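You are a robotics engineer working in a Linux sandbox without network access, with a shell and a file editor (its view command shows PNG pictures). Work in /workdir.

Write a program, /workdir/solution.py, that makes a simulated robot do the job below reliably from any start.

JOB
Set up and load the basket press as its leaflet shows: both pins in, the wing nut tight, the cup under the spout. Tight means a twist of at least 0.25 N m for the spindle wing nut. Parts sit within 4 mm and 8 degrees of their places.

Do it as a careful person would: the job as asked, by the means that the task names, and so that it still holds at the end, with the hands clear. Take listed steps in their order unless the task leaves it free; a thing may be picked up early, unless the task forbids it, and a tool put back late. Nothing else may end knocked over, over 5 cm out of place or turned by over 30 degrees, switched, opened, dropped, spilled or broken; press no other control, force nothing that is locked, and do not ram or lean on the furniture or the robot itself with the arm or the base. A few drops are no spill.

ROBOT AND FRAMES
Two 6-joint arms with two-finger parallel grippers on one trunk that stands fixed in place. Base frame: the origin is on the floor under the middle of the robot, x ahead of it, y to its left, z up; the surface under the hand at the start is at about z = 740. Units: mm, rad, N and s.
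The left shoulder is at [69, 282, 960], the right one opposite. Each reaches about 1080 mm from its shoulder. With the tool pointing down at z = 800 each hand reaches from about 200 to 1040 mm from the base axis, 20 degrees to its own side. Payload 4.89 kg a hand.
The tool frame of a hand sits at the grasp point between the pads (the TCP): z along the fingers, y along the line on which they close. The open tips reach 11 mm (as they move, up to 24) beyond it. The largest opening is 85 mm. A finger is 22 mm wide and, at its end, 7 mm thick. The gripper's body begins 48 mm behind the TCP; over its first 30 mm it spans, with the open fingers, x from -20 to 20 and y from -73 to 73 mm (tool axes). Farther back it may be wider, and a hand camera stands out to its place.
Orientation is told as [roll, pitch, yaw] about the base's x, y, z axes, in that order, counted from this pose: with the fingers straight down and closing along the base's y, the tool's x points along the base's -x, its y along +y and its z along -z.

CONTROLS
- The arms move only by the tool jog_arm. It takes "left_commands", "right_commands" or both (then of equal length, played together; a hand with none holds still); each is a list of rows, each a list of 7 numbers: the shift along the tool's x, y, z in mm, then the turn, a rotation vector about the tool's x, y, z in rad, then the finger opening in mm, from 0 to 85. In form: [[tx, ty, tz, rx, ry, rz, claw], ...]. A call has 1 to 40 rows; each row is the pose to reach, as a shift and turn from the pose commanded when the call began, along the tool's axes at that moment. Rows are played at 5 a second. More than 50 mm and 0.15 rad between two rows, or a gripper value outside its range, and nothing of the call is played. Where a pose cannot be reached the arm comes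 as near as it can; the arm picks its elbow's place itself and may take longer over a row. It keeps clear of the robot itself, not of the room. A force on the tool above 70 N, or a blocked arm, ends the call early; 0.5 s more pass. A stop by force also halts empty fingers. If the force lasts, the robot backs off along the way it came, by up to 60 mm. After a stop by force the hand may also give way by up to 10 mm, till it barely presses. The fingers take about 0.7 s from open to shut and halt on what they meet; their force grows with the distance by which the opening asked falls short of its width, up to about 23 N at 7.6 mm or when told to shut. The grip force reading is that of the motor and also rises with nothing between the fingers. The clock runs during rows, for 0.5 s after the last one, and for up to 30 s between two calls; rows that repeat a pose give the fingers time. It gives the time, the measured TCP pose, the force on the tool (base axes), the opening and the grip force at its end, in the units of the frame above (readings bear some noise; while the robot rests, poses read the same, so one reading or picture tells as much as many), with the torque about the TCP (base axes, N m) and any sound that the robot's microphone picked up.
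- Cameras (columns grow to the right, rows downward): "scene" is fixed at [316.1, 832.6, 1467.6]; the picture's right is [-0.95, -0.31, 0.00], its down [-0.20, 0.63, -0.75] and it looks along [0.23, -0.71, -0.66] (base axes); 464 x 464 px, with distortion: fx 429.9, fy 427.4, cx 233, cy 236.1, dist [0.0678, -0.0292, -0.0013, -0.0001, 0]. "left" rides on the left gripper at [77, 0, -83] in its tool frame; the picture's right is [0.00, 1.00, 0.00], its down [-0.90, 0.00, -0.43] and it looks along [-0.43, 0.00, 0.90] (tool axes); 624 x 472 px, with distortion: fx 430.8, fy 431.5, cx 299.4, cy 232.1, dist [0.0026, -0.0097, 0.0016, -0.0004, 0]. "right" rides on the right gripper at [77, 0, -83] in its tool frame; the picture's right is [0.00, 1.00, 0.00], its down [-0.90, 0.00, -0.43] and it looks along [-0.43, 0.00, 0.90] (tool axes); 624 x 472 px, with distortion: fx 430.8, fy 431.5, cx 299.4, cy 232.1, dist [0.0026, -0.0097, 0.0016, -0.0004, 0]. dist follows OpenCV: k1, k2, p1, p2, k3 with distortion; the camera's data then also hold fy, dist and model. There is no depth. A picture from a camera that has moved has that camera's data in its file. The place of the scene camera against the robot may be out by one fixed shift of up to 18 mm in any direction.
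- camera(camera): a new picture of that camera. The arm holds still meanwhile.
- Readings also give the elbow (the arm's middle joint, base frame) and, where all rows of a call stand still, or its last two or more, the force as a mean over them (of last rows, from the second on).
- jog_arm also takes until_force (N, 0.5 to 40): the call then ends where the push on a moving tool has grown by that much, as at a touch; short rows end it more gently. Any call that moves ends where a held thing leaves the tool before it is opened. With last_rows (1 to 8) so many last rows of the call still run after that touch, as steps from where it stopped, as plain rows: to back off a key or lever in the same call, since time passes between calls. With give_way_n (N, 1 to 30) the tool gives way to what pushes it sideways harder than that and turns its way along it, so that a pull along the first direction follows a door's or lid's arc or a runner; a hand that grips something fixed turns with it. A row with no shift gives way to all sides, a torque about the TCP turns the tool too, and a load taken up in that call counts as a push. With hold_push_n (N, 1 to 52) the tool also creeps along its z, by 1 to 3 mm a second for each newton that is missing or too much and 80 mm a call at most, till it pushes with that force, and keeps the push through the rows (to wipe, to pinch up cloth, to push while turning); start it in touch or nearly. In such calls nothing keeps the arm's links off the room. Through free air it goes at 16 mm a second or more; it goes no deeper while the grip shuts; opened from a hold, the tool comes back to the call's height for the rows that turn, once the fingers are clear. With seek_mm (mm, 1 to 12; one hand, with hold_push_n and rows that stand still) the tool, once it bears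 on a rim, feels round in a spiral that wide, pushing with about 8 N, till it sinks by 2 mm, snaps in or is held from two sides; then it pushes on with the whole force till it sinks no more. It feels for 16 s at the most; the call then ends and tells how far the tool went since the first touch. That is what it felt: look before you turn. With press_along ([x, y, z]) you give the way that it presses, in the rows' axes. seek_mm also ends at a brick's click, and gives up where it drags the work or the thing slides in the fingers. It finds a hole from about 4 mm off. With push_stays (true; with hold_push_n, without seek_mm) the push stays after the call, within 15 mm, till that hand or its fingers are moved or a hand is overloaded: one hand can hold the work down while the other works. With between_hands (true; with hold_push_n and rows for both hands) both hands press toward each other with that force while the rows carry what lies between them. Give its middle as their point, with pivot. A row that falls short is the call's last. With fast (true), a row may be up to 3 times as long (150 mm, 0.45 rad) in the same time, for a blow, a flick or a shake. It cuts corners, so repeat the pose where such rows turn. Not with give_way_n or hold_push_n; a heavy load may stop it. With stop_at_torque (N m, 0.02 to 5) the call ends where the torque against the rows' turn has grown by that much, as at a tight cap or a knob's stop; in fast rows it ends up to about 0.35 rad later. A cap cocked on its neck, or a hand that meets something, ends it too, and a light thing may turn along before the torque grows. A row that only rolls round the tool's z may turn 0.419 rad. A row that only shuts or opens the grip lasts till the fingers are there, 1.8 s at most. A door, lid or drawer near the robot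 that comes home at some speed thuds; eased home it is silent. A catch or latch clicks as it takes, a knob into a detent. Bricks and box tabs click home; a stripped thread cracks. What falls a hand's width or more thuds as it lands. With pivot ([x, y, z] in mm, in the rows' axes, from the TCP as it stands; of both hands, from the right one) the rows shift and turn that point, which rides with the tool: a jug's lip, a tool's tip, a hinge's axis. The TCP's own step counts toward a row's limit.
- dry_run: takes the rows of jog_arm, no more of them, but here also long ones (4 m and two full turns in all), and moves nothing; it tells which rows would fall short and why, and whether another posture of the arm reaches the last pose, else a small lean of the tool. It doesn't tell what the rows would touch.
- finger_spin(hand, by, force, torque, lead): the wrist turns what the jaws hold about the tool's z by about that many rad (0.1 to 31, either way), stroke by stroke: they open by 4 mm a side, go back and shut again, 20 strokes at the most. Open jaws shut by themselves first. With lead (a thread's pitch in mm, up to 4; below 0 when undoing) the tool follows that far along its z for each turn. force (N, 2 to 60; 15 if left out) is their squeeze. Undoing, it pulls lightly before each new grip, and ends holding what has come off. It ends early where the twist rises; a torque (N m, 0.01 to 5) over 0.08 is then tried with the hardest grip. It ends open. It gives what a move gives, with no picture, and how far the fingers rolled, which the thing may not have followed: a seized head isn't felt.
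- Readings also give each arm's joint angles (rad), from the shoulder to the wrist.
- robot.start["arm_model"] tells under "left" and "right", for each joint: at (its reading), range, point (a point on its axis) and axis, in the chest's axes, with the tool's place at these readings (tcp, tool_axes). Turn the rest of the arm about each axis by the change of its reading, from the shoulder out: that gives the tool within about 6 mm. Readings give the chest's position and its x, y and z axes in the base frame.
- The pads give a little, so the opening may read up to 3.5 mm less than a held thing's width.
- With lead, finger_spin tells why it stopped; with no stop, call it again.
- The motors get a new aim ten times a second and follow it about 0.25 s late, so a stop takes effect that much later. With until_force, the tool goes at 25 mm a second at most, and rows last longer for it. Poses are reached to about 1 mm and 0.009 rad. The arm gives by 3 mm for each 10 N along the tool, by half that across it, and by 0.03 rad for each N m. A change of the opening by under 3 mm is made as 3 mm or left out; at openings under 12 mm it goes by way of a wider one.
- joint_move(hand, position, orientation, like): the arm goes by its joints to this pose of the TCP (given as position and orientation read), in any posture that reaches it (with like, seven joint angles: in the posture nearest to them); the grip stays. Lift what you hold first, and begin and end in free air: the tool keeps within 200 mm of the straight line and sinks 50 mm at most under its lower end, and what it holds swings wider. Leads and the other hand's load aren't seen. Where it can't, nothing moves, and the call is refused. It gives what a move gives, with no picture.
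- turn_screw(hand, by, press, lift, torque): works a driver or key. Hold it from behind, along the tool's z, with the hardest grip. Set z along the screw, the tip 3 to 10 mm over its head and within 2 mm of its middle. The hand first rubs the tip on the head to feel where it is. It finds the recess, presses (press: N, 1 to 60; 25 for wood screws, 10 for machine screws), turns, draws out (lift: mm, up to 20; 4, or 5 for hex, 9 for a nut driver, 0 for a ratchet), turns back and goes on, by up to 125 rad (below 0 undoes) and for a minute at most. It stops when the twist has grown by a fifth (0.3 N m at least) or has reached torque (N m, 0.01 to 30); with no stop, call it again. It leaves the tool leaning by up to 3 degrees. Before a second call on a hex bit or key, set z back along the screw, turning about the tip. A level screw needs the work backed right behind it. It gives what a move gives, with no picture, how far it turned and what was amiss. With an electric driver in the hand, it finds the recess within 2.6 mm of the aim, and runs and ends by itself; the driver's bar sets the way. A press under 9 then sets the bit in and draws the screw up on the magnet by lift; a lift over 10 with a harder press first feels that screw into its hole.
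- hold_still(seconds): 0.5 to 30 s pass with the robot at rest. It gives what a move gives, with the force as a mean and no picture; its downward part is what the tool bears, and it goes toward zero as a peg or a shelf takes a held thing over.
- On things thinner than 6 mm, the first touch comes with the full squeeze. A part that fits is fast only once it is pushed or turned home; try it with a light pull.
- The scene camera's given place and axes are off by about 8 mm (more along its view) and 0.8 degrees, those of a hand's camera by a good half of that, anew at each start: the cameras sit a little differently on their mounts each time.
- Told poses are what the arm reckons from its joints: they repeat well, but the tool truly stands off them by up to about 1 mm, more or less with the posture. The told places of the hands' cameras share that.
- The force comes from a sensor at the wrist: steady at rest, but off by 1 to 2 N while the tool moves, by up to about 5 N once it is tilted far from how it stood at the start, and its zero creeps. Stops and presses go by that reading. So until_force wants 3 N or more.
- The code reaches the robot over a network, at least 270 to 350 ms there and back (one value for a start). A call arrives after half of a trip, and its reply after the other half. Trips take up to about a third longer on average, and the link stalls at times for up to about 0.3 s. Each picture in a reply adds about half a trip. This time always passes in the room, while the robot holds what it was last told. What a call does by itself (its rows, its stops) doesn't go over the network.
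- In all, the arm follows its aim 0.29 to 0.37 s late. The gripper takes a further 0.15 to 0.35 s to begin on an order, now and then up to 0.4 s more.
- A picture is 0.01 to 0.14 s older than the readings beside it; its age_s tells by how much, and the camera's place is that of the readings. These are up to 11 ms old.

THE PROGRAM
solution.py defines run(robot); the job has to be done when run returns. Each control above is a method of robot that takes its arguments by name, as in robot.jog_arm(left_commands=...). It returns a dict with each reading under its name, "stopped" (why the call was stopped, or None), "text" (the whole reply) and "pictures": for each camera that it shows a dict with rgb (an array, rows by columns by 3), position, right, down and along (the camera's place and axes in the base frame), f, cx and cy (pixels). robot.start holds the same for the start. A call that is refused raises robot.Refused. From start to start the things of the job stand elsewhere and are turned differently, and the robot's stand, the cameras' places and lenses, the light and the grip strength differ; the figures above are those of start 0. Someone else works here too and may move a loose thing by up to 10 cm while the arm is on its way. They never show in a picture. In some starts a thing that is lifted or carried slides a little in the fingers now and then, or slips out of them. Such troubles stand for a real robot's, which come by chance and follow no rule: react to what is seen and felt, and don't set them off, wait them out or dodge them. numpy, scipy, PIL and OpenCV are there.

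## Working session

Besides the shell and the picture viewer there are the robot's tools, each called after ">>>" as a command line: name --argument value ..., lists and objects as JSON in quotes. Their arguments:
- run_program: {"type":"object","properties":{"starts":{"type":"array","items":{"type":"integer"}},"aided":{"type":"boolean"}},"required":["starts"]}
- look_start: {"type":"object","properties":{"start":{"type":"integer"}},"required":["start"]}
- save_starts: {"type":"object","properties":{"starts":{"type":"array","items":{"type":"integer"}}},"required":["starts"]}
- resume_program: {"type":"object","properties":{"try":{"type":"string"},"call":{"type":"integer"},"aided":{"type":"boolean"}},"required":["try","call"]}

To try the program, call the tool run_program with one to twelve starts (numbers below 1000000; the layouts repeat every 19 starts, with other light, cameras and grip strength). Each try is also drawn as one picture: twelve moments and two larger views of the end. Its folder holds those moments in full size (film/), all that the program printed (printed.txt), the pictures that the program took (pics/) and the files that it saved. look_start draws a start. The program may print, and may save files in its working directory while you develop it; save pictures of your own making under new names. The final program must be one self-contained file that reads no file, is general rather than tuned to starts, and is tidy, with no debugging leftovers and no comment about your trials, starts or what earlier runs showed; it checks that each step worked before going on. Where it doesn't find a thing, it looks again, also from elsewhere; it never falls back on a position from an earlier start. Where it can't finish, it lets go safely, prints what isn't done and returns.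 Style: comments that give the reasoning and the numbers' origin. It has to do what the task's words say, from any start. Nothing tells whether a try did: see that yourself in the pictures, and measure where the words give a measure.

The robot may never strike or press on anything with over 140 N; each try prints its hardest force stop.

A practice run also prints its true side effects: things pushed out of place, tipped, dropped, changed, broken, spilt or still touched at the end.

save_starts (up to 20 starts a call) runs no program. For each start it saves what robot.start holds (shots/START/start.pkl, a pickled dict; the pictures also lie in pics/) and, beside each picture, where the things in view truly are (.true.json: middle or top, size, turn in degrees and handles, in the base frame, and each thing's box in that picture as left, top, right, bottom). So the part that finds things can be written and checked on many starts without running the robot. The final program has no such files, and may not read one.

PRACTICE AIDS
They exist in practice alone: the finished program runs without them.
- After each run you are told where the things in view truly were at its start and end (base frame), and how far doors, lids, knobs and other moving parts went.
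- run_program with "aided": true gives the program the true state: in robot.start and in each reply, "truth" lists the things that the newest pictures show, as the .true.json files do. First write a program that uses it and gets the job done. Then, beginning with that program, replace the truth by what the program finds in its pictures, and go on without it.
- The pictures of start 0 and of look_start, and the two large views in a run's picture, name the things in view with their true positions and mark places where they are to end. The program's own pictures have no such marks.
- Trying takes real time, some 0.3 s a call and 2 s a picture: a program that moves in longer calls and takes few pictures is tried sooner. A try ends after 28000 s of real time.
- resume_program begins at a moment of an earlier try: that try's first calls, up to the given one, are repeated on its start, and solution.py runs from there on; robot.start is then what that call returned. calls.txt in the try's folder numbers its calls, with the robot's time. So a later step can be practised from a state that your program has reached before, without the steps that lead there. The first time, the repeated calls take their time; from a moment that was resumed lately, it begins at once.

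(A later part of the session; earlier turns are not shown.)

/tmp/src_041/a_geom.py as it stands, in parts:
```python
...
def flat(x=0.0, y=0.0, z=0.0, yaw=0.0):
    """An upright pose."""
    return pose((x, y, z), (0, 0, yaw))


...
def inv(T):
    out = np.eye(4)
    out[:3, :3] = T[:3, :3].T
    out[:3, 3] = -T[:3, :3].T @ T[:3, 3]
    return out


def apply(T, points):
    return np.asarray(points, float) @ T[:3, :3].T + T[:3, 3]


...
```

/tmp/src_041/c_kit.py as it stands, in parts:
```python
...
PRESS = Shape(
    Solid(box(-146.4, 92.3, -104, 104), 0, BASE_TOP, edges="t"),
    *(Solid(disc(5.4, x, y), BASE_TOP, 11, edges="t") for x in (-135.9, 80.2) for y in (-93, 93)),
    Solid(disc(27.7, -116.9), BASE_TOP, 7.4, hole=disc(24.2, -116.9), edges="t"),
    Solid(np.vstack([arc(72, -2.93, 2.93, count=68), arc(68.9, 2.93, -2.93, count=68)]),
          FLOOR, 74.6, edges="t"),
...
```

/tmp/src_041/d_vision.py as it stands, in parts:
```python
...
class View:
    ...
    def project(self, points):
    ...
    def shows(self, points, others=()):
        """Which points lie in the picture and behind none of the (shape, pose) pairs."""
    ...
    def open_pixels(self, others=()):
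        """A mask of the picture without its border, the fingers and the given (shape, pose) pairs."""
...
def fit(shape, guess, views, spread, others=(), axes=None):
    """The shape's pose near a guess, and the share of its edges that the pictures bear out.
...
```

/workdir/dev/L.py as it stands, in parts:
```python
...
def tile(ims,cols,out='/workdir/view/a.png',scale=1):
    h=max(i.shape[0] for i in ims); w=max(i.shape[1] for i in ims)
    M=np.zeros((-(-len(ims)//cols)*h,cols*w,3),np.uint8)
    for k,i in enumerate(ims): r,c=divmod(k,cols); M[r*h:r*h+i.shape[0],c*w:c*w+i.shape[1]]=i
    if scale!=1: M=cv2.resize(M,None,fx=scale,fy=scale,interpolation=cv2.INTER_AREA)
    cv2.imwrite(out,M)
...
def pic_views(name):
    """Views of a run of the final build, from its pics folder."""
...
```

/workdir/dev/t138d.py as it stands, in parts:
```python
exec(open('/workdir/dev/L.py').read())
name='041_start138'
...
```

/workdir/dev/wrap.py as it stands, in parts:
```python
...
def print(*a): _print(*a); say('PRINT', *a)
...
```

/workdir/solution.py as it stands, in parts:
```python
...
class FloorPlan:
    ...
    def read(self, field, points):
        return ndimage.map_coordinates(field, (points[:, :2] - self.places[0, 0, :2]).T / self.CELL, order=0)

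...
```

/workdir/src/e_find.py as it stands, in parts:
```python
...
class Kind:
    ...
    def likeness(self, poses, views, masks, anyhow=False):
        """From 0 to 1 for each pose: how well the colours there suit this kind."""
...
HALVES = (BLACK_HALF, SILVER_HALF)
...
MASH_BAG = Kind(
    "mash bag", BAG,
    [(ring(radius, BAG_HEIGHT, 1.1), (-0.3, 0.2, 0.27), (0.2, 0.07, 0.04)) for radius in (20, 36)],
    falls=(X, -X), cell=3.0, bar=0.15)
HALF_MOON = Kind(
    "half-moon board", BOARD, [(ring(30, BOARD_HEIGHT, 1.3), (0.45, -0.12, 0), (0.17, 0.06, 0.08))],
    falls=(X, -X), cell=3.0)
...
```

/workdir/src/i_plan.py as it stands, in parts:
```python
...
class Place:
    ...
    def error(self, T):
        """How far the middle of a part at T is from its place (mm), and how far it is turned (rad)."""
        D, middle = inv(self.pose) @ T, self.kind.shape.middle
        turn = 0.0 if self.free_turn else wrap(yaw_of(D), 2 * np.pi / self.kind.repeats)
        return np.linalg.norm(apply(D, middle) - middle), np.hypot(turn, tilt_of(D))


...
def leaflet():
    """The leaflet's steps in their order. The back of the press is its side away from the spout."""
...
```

```bash
cd /workdir; cmp solution.py /tmp/solution_042.py && echo same; python - <<'E'
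exec(open('dev/L.py').read())
ims=[]
for n in (157,147,148,149,150,151,152,153,155,156,158,159):
    fs=sorted(glob.glob(f'runs/045_start{n}/pics/*.png'),key=lambda f:int(os.path.basename(f).split('_')[0]))
    call=[int(os.path.basename(f).split('_')[0]) for f in fs]
    k=int(np.argmax(np.diff(call)))+1   # first picture after the long run of strokes on the nut
    for f in (fs[k],fs[-1]):
        im=cv2.imread(f); cv2.putText(im,str(n),(8,34),0,1.2,(0,255,0),3); ims.append(im)
tile(ims,6,scale=0.45)
E
grep -n "def right_way_up" -A22 solution.py; grep -n "^MASH_BAG\|^HALF_MOON\|^BAG\b\|^BOARD\b\|^BAG =\|^BOARD =" -B2 -A5 solution.py; grep -n "class Kind" -A45 solution.py
```

```text
same
703:def right_way_up(kind, T, views):
704-    """The pose T, or for a half the one turned over: but for its lugs it looks the same both ways."""
705-    if kind not in HALVES:
706-        return T
707-    over = T @ about(kind.shape.middle, np.pi * X)
708-    as_is, turned_over = (fit(LUGS[kind], U, views, (1, 1, 1, 0.01, 0.01, 0.01), [(kind.shape, U)])[1]
709-                          for U in (T, over))
710-    return over if turned_over > as_is + 0.2 else T
711-
712-
713-def best_turns(maps, points, values, cell, period):
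714-    """Slide and turn points over the maps of their heights; per cell, the best sum and its yaw.
715-
716-    values(yaw) gives the vector that each point is multiplied with.
717-    """
718-    radius = np.linalg.norm(points[:, :2], axis=1).max()
719-    half, turns = int(radius / cell) + 2, int(period * radius / (2 * cell)) + 1
720-    maps = {z: cv2.copyMakeBorder(field, *[half] * 4, cv2.BORDER_CONSTANT) for z, field in maps.items()}
721-    best, best_yaw = -np.inf, 0.0
722-    for yaw in np.arange(turns) * period / turns:
723-        cells, weights, score = np.rint(turned(points[:, :2], yaw) / cell).astype(int) + half, values(yaw), 0
724-        for z, field in maps.items():
725-            pattern, here = np.zeros((2 * half + 1, 2 * half + 1, *field.shape[2:]), np.float32), points[:, 2] == z
303-
304-# The cloth shines grey toward its outline, so that only the hue shows where a bag ends.
305:BAG = Shape(Solid(
306-    mirrored([(50, 0), (49.2, 8.3), (47, 16.8), (43.4, 24.8), (38, 32.2), (31.3, 39), (23.2, 44.1), (15.4, 46.6),
307-              (8.7, 46.8), (4.3, 43.4), (2.1, 37.1), (1.2, 28), (0.7, 19), (1.4, 12.8), (4.4, 7.7), (7.4, 3.7),
308-              (8.4, 0)]),
309-    (0, 8), (3, 4), (9, 0.9), 22, (41, 0.6), (46.5, 2.6), (50, 5.3), (BAG_HEIGHT, 8)), step=3.0, by_hue=True)
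310:BOARD = Shape(Solid(np.vstack([arc(50.2, -1.553, 1.553, count=40), arc(8.6, 1.466, -1.466, count=10)]),
311-                    0, BOARD_HEIGHT))
312-BLOCK = Shape(Solid(box(-36.2, 36.2, -10.4, 10.4), 0.3, BLOCK_HEIGHT - 0.3))
313-PLATE = Shape(Solid(disc(33.9), 0, 8.2, hole=disc(7.9), edges="tb"),
314-              Solid(disc(16), 8.2, PLATE_HEIGHT, hole=disc(7.9)))
315-NUT = Shape(Solid(disc(14.2), 0, 22, hole=disc(7.4)),
--
667-HALVES = (BLACK_HALF, SILVER_HALF)
668-LUGS = {kind: Shape(*kind.shape.solids[-2:]) for kind in HALVES}
669:MASH_BAG = Kind(
670-    "mash bag", BAG,
671-    [(ring(radius, BAG_HEIGHT, 1.1), (-0.3, 0.2, 0.27), (0.2, 0.07, 0.04)) for radius in (20, 36)],
672-    falls=(X, -X), cell=3.0, bar=0.15)
673:HALF_MOON = Kind(
674-    "half-moon board", BOARD, [(ring(30, BOARD_HEIGHT, 1.3), (0.45, -0.12, 0), (0.17, 0.06, 0.08))],
675-    falls=(X, -X), cell=3.0)
676-PRESS_BLOCK = Kind(
677-    "press block", BLOCK,
678-    [(np.linspace((-28, 0, 26), (28, 0, 26), 9), (-0.1, -0.05, 0.07), (0.4, 0.09, 0.06))]
609:class Kind:
610-    """A sort of thing: its shape, its colours, and how often it repeats in a turn (0: it is round).
611-
612-    patches: points on it, with the tint that they show against the table's and its scatter.
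613-    falls: the other directions of its frame that may point down after a fall.
614-    bar: the least quality of a find. True ones have 0.4 to 0.75, look-alikes up to 0.4.
615-    """
616-
617-    def __init__(self, name, shape, patches, repeats=1, down=-UP, falls=(), cell=2.0, bar=0.39):
618-        self.name, self.shape, self.patches = name, shape, patches
619-        self.repeats, self.cell, self.bar = repeats, cell, bar
620-        self.rests = [Rest(shape, unit(way), repeats and 2 * np.pi / repeats, cell) for way in (down, *falls)]
621-        self.rest = self.rests[0].pose
622-        # Of a fallen part only the points within its body still show its colour, in any shade.
623-        self.cores = [(spots - 5 * UP, middle, np.multiply(scatter, (1.5, 1, 1))) for spots, middle, scatter in patches
624-                      if (spots - 5 * UP > shape.low).all() and (spots - 5 * UP < shape.high).all()]
625-
626-    def upright(self, T):
627-        return tilt_of(T @ inv(self.rest)) < 0.25
628-
629-    def plainest(self, T):
630-        """Of the poses that are all the same for this shape, the one that is nearest to upright."""
631-        if self.shape is PIN or not self.repeats:
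632-            return T @ flat(yaw=np.arctan2(-T[2, 1], -T[2, 0]))
633-        if self.shape in (BAG, BOARD, BLOCK) and T[2, 2] < 0:
634-            return T @ about(self.shape.middle, np.pi * X)
635-        return T
636-
637-    def likeness(self, poses, views, masks, anyhow=False):
638-        """From 0 to 1 for each pose: how well the colours there suit this kind."""
639-        poses, result = np.array(poses), 1.0
640-        patches = self.cores if anyhow or not self.upright(poses[0]) else self.patches
641-        for spots, middle, scatter in patches:
642-            points = spots @ poses[:, :3, :3].swapaxes(1, 2) + poses[:, None, :3, 3]
643-            total, count = 0.03, 0.1  # what no view shows is in doubt
644-            for view, mask in zip(views, masks):
645-                seen = cv2.remap(mask, view.project(points).astype(np.float32), None, cv2.INTER_NEAREST)
646-                misfit = (((view.tints(points) - middle) / scatter) ** 2).sum(2)
647-                total, count = total + (seen / (1 + misfit / 12) ** 2).mean(1), count + seen.mean(1)
648-            result = result * total / count
649-        return result ** (1 / len(patches))
650-
651-
652-def ring(radius, z, sweep=np.pi, y=0.0, count=10):
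653-    return np.c_[arc(radius, -sweep, sweep, (0, y), count), np.full(count, z)]
654-
```

View /workdir/view/a.png

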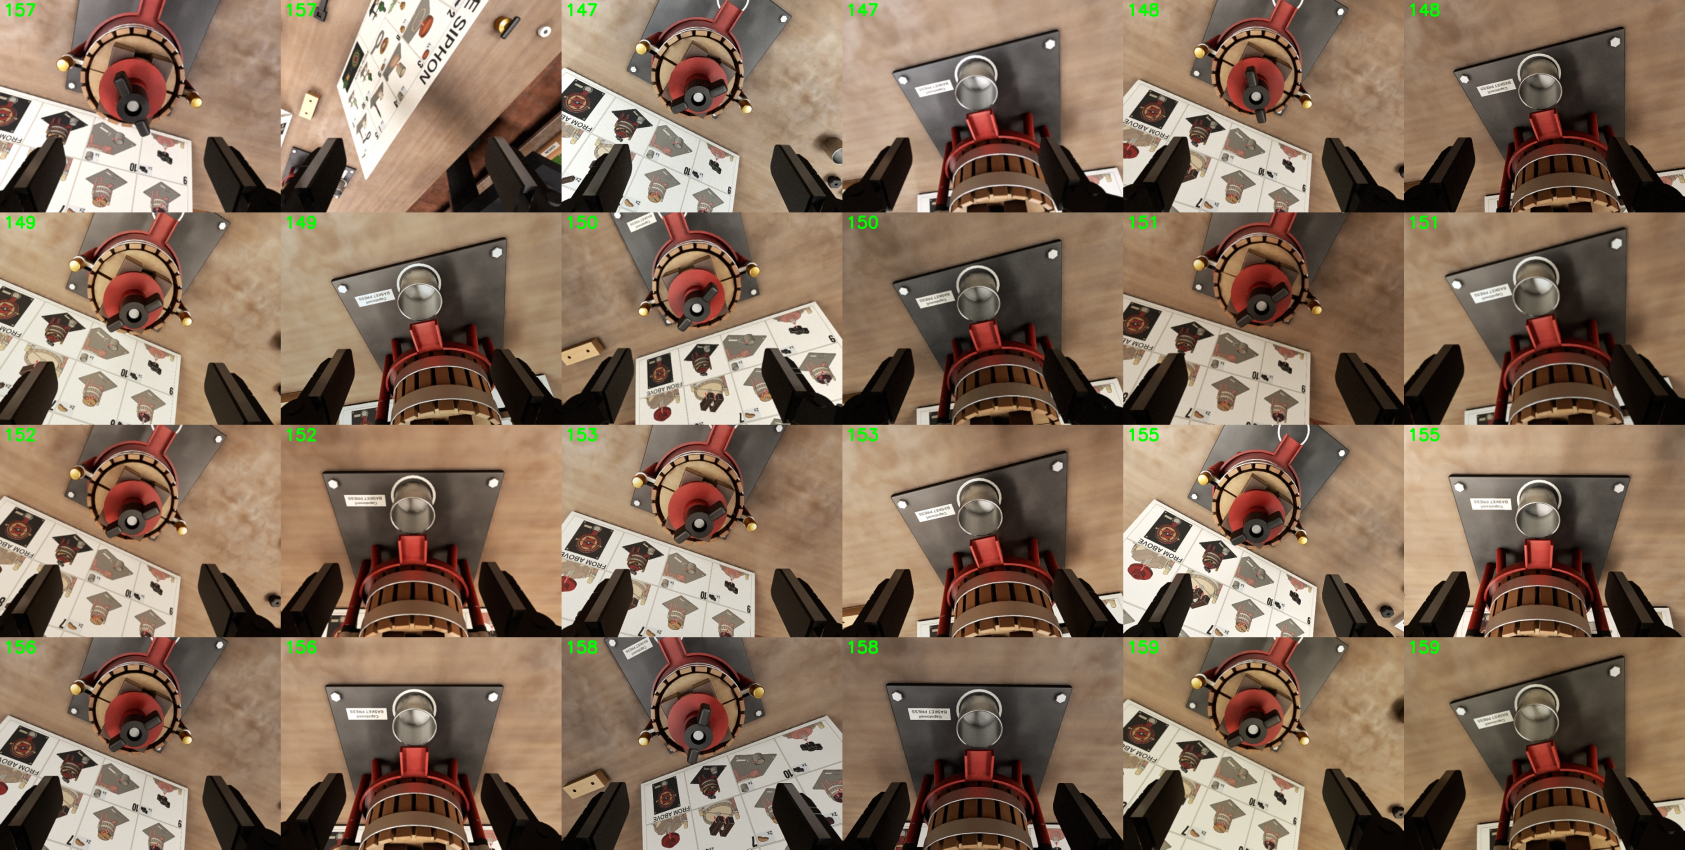

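>>> save_starts --starts '[157,147,148,149,150,151,152,153,155,156,158,159]'

```text
shots/157: start.pkl, pics/000_scene.true.json, pics/000_right.true.json, pics/000_left.true.json
shots/147: start.pkl, pics/000_scene.true.json, pics/000_right.true.json, pics/000_left.true.json
shots/148: start.pkl, pics/000_scene.true.json, pics/000_right.true.json, pics/000_left.true.json
shots/149: start.pkl, pics/000_scene.true.json, pics/000_right.true.json, pics/000_left.true.json
shots/150: start.pkl, pics/000_scene.true.json, pics/000_right.true.json, pics/000_left.true.json
shots/151: start.pkl, pics/000_scene.true.json, pics/000_right.true.json, pics/000_left.true.json
shots/152: start.pkl, pics/000_scene.true.json, pics/000_right.true.json, pics/000_left.true.json
shots/153: start.pkl, pics/000_scene.true.json, pics/000_right.true.json, pics/000_left.true.json
shots/155: start.pkl, pics/000_scene.true.json, pics/000_right.true.json, pics/000_left.true.json
shots/156: start.pkl, pics/000_scene.true.json, pics/000_right.true.json, pics/000_left.true.json
shots/158: start.pkl, pics/000_scene.true.json, pics/000_right.true.json, pics/000_left.true.json
shots/159: start.pkl, pics/000_scene.true.json, pics/000_right.true.json, pics/000_left.true.json
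```

```bash
cd /workdir; cat > dev/tbags.py <<'E'
exec(open('/workdir/dev/L.py').read())
places=leaflet(); ims=[]; boards=[]
def crop(v,p,r):
    c=v.project(p[None])[0]; h=r*430/np.linalg.norm(p-v.eye)
    M=np.array([[140/h,0,140-c[0]*140/h],[0,140/h,140-c[1]*140/h]])
    return cv2.warpAffine(np.clip(v.image,0,255).astype(np.uint8)[...,::-1],M,(280,280),flags=cv2.INTER_CUBIC)
for n in (157,147,148,149,150,151,152,153,155,156,158,159):
    V,arms,P,s=pic_views(f'045_start{n}')
    halves=[(k.shape,P@pl.pose) for k,pl in zip(HALVES,places)]
    for kind,pls,out in ((MASH_BAG,places[4:6],ims),(HALF_MOON,places[6:8],boards)):
        Ts=[P@pl.pose for pl in pls]; top=apply(Ts[0],(0,0,kind.shape.high[2]))
        cand=[v for v in V[22:] if v.shows(top[None])[0] and np.linalg.norm(v.eye-top)<300]
        sc=np.array([kind.likeness(Ts,[v],[v.open_pixels()]).min() for v in cand])
        good=[v for v,q in zip(cand,sc) if q>0.6*sc.max()]
        v=cand[int(sc.argmax())]; res=[]
        for pl,T in zip(pls,Ts):
            U,q=max((fit(kind.shape,T@flat(x,yaw=t),[v],(1.5,1.5,0.5,.005,.005,.04),[(PRESS,P)]+halves) for x in(-1.5,1.5) for t in(-.05,0,.05)),key=lambda p:p[1])
            e=pl.error(inv(P)@U); res.append(f'{e[0]:.1f}mm {np.degrees(e[1]):.1f}deg ({q:.2f})')
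        print(n,kind.name,v.call,res,flush=True)
        im=crop(v,top,75); cv2.putText(im,str(n),(4,22),0,.8,(0,255,0),2); out.append(im)
    del V
tile(ims+boards,6)
E
time python dev/tbags.py
```

```text
157 mash bag 229 ['1.2mm 0.9deg (0.68)', '1.0mm 0.6deg (0.78)']
157 half-moon board 268 ['0.9mm 1.4deg (0.88)', '0.2mm 0.1deg (0.86)']
147 mash bag 219 ['1.4mm 2.9deg (0.65)', '2.3mm 0.9deg (0.63)']
147 half-moon board 264 ['1.0mm 0.1deg (0.80)', '1.4mm 0.8deg (0.94)']
148 mash bag 239 ['0.4mm 0.5deg (0.67)', '1.9mm 0.9deg (0.79)']
148 half-moon board 309 ['1.7mm 0.5deg (0.76)', '0.8mm 0.7deg (0.97)']
149 mash bag 228 ['0.9mm 1.4deg (0.71)', '1.0mm 2.0deg (0.76)']
149 half-moon board 267 ['2.2mm 1.9deg (0.77)', '1.4mm 2.4deg (0.98)']
150 mash bag 243 ['2.5mm 1.0deg (0.66)', '3.1mm 2.8deg (0.73)']
150 half-moon board 288 ['0.6mm 0.4deg (0.92)', '0.9mm 0.1deg (0.97)']
151 mash bag 335 ['1.9mm 2.4deg (0.60)', '1.7mm 0.1deg (0.64)']
151 half-moon board 373 ['1.3mm 0.3deg (0.78)', '1.6mm 3.6deg (0.95)']
152 mash bag 251 ['2.1mm 0.7deg (0.77)', '0.9mm 1.8deg (0.72)']
152 half-moon board 298 ['1.6mm 0.8deg (0.85)', '1.0mm 0.2deg (0.96)']
153 mash bag 233 ['1.7mm 2.3deg (0.67)', '3.8mm 3.1deg (0.62)']
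153 half-moon board 285 ['1.7mm 3.6deg (0.78)', '1.9mm 2.4deg (0.96)']
155 mash bag 228 ['0.9mm 3.4deg (0.38)', '2.0mm 2.9deg (0.01)']
155 half-moon board 276 ['0.7mm 0.8deg (0.92)', '0.7mm 0.4deg (0.98)']
156 mash bag 236 ['1.4mm 1.1deg (0.75)', '1.3mm 0.6deg (0.77)']
156 half-moon board 349 ['0.2mm 1.2deg (0.94)', '0.3mm 1.0deg (0.98)']
158 mash bag 387 ['0.8mm 0.2deg (0.74)', '1.5mm 0.1deg (0.78)']
158 half-moon board 426 ['0.9mm 0.3deg (0.84)', '1.5mm 0.6deg (0.98)']
159 mash bag 281 ['1.2mm 0.9deg (0.66)', '4.4mm 2.3deg (0.77)']
159 half-moon board 326 ['1.0mm 0.5deg (0.74)', '1.1mm 0.1deg (0.98)']
real	2m25.807s
user	3m54.409s
sys	0m1.829s
```

View /workdir/view/a.png

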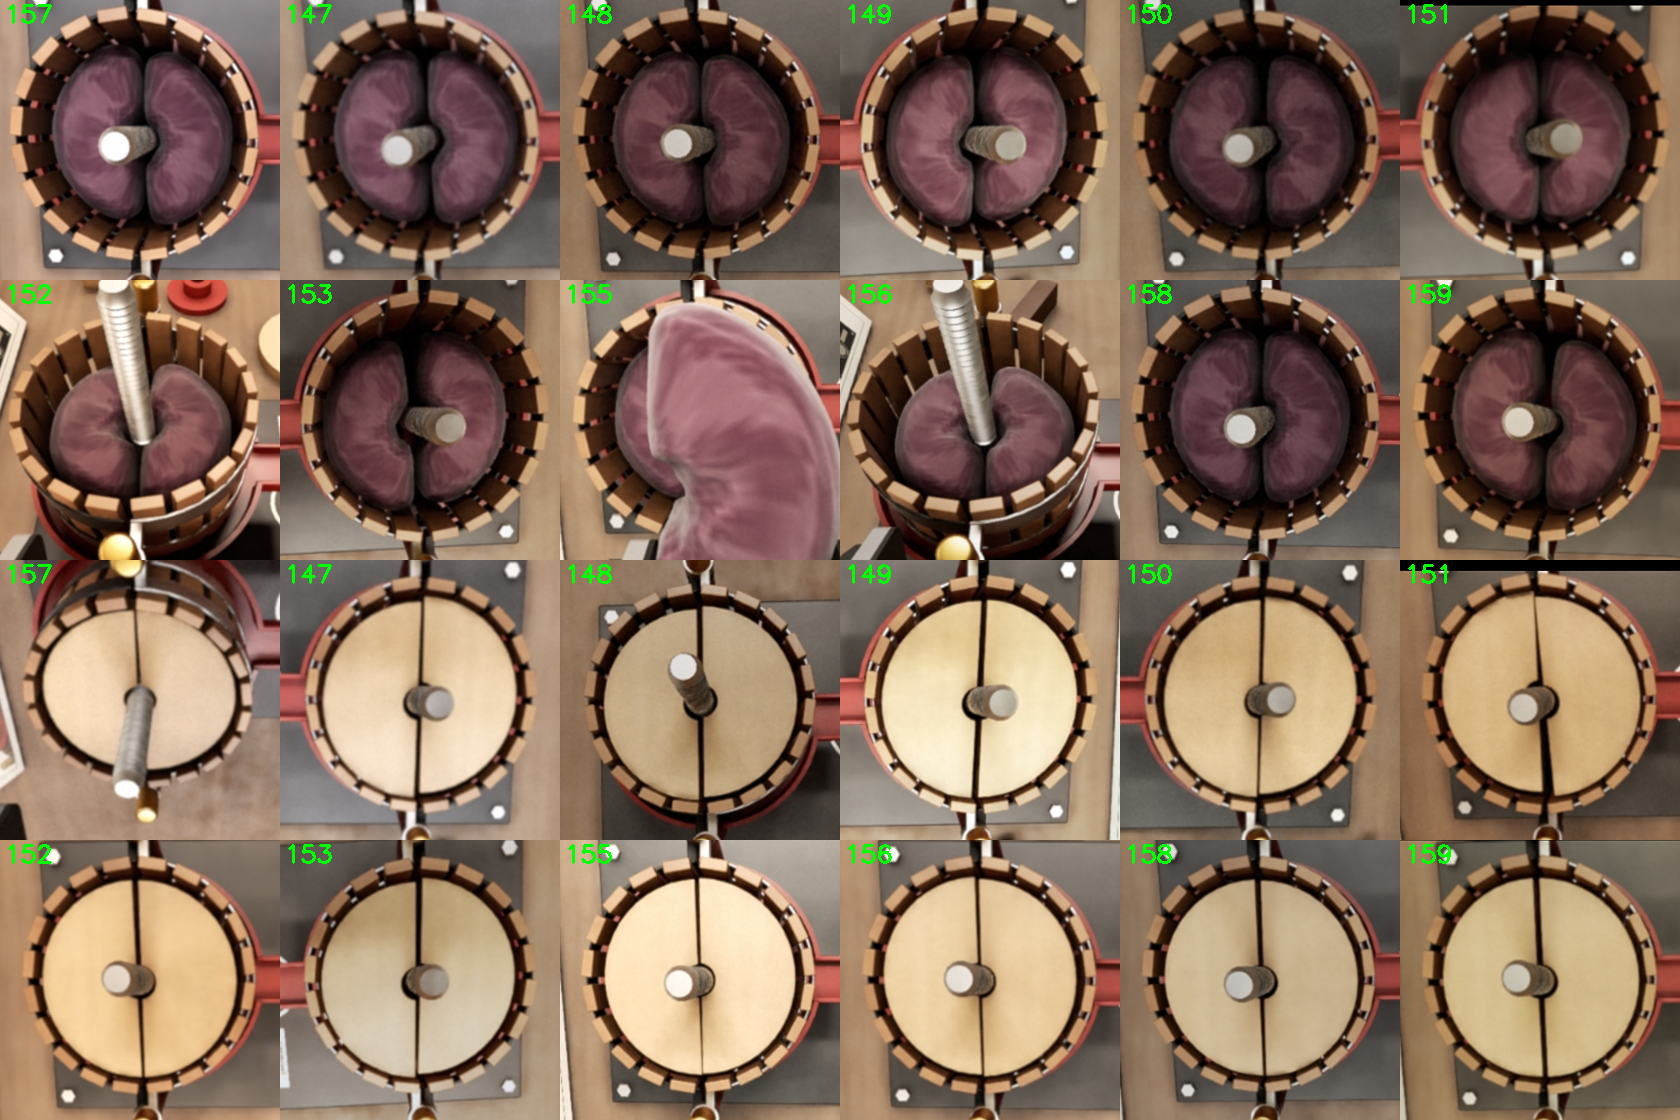

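```bash
cd /workdir; cmp solution.py /tmp/solution_042.py && echo "identical to the tested file"; python -c "import ast;ast.parse(open('solution.py').read());print('parses')"; grep -nE "^(import|from) " solution.py; echo '-- file access / aids:'; grep -nE "\bopen\(|pickle|imread|imwrite|np\.load|np\.save|truth|TODO|debug|trace" solution.py; echo '-- prints:'; grep -n "print(" solution.py; echo '-- comments on trials:'; grep -niE "(#|\"\"\").*\b(trial|trials|earlier run|runs showed|start [0-9]+|layout)\b" solution.py; grep -c "^def run" solution.py
```

```text
identical to the tested file
parses
9:import contextlib
10:import copy
11:import functools
12:import heapq
13:import itertools
15:import cv2
16:import numpy as np
17:from scipy import ndimage
18:from scipy.spatial.distance import cdist
19:from scipy.spatial.transform import Rotation
-- file access / aids:
-- prints:
2460:        print(f"An easel keeps the arms from the {thing.kind.name}; it is slid aside till the job is over.")
2688:                print(f"{place.name}: {trouble}")
2719:        print(f"Stopped: {reason}")
2722:    print("Not done: " + ", ".join(undone) if undone else "The press is set up and loaded.")
-- comments on trials:
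1
```

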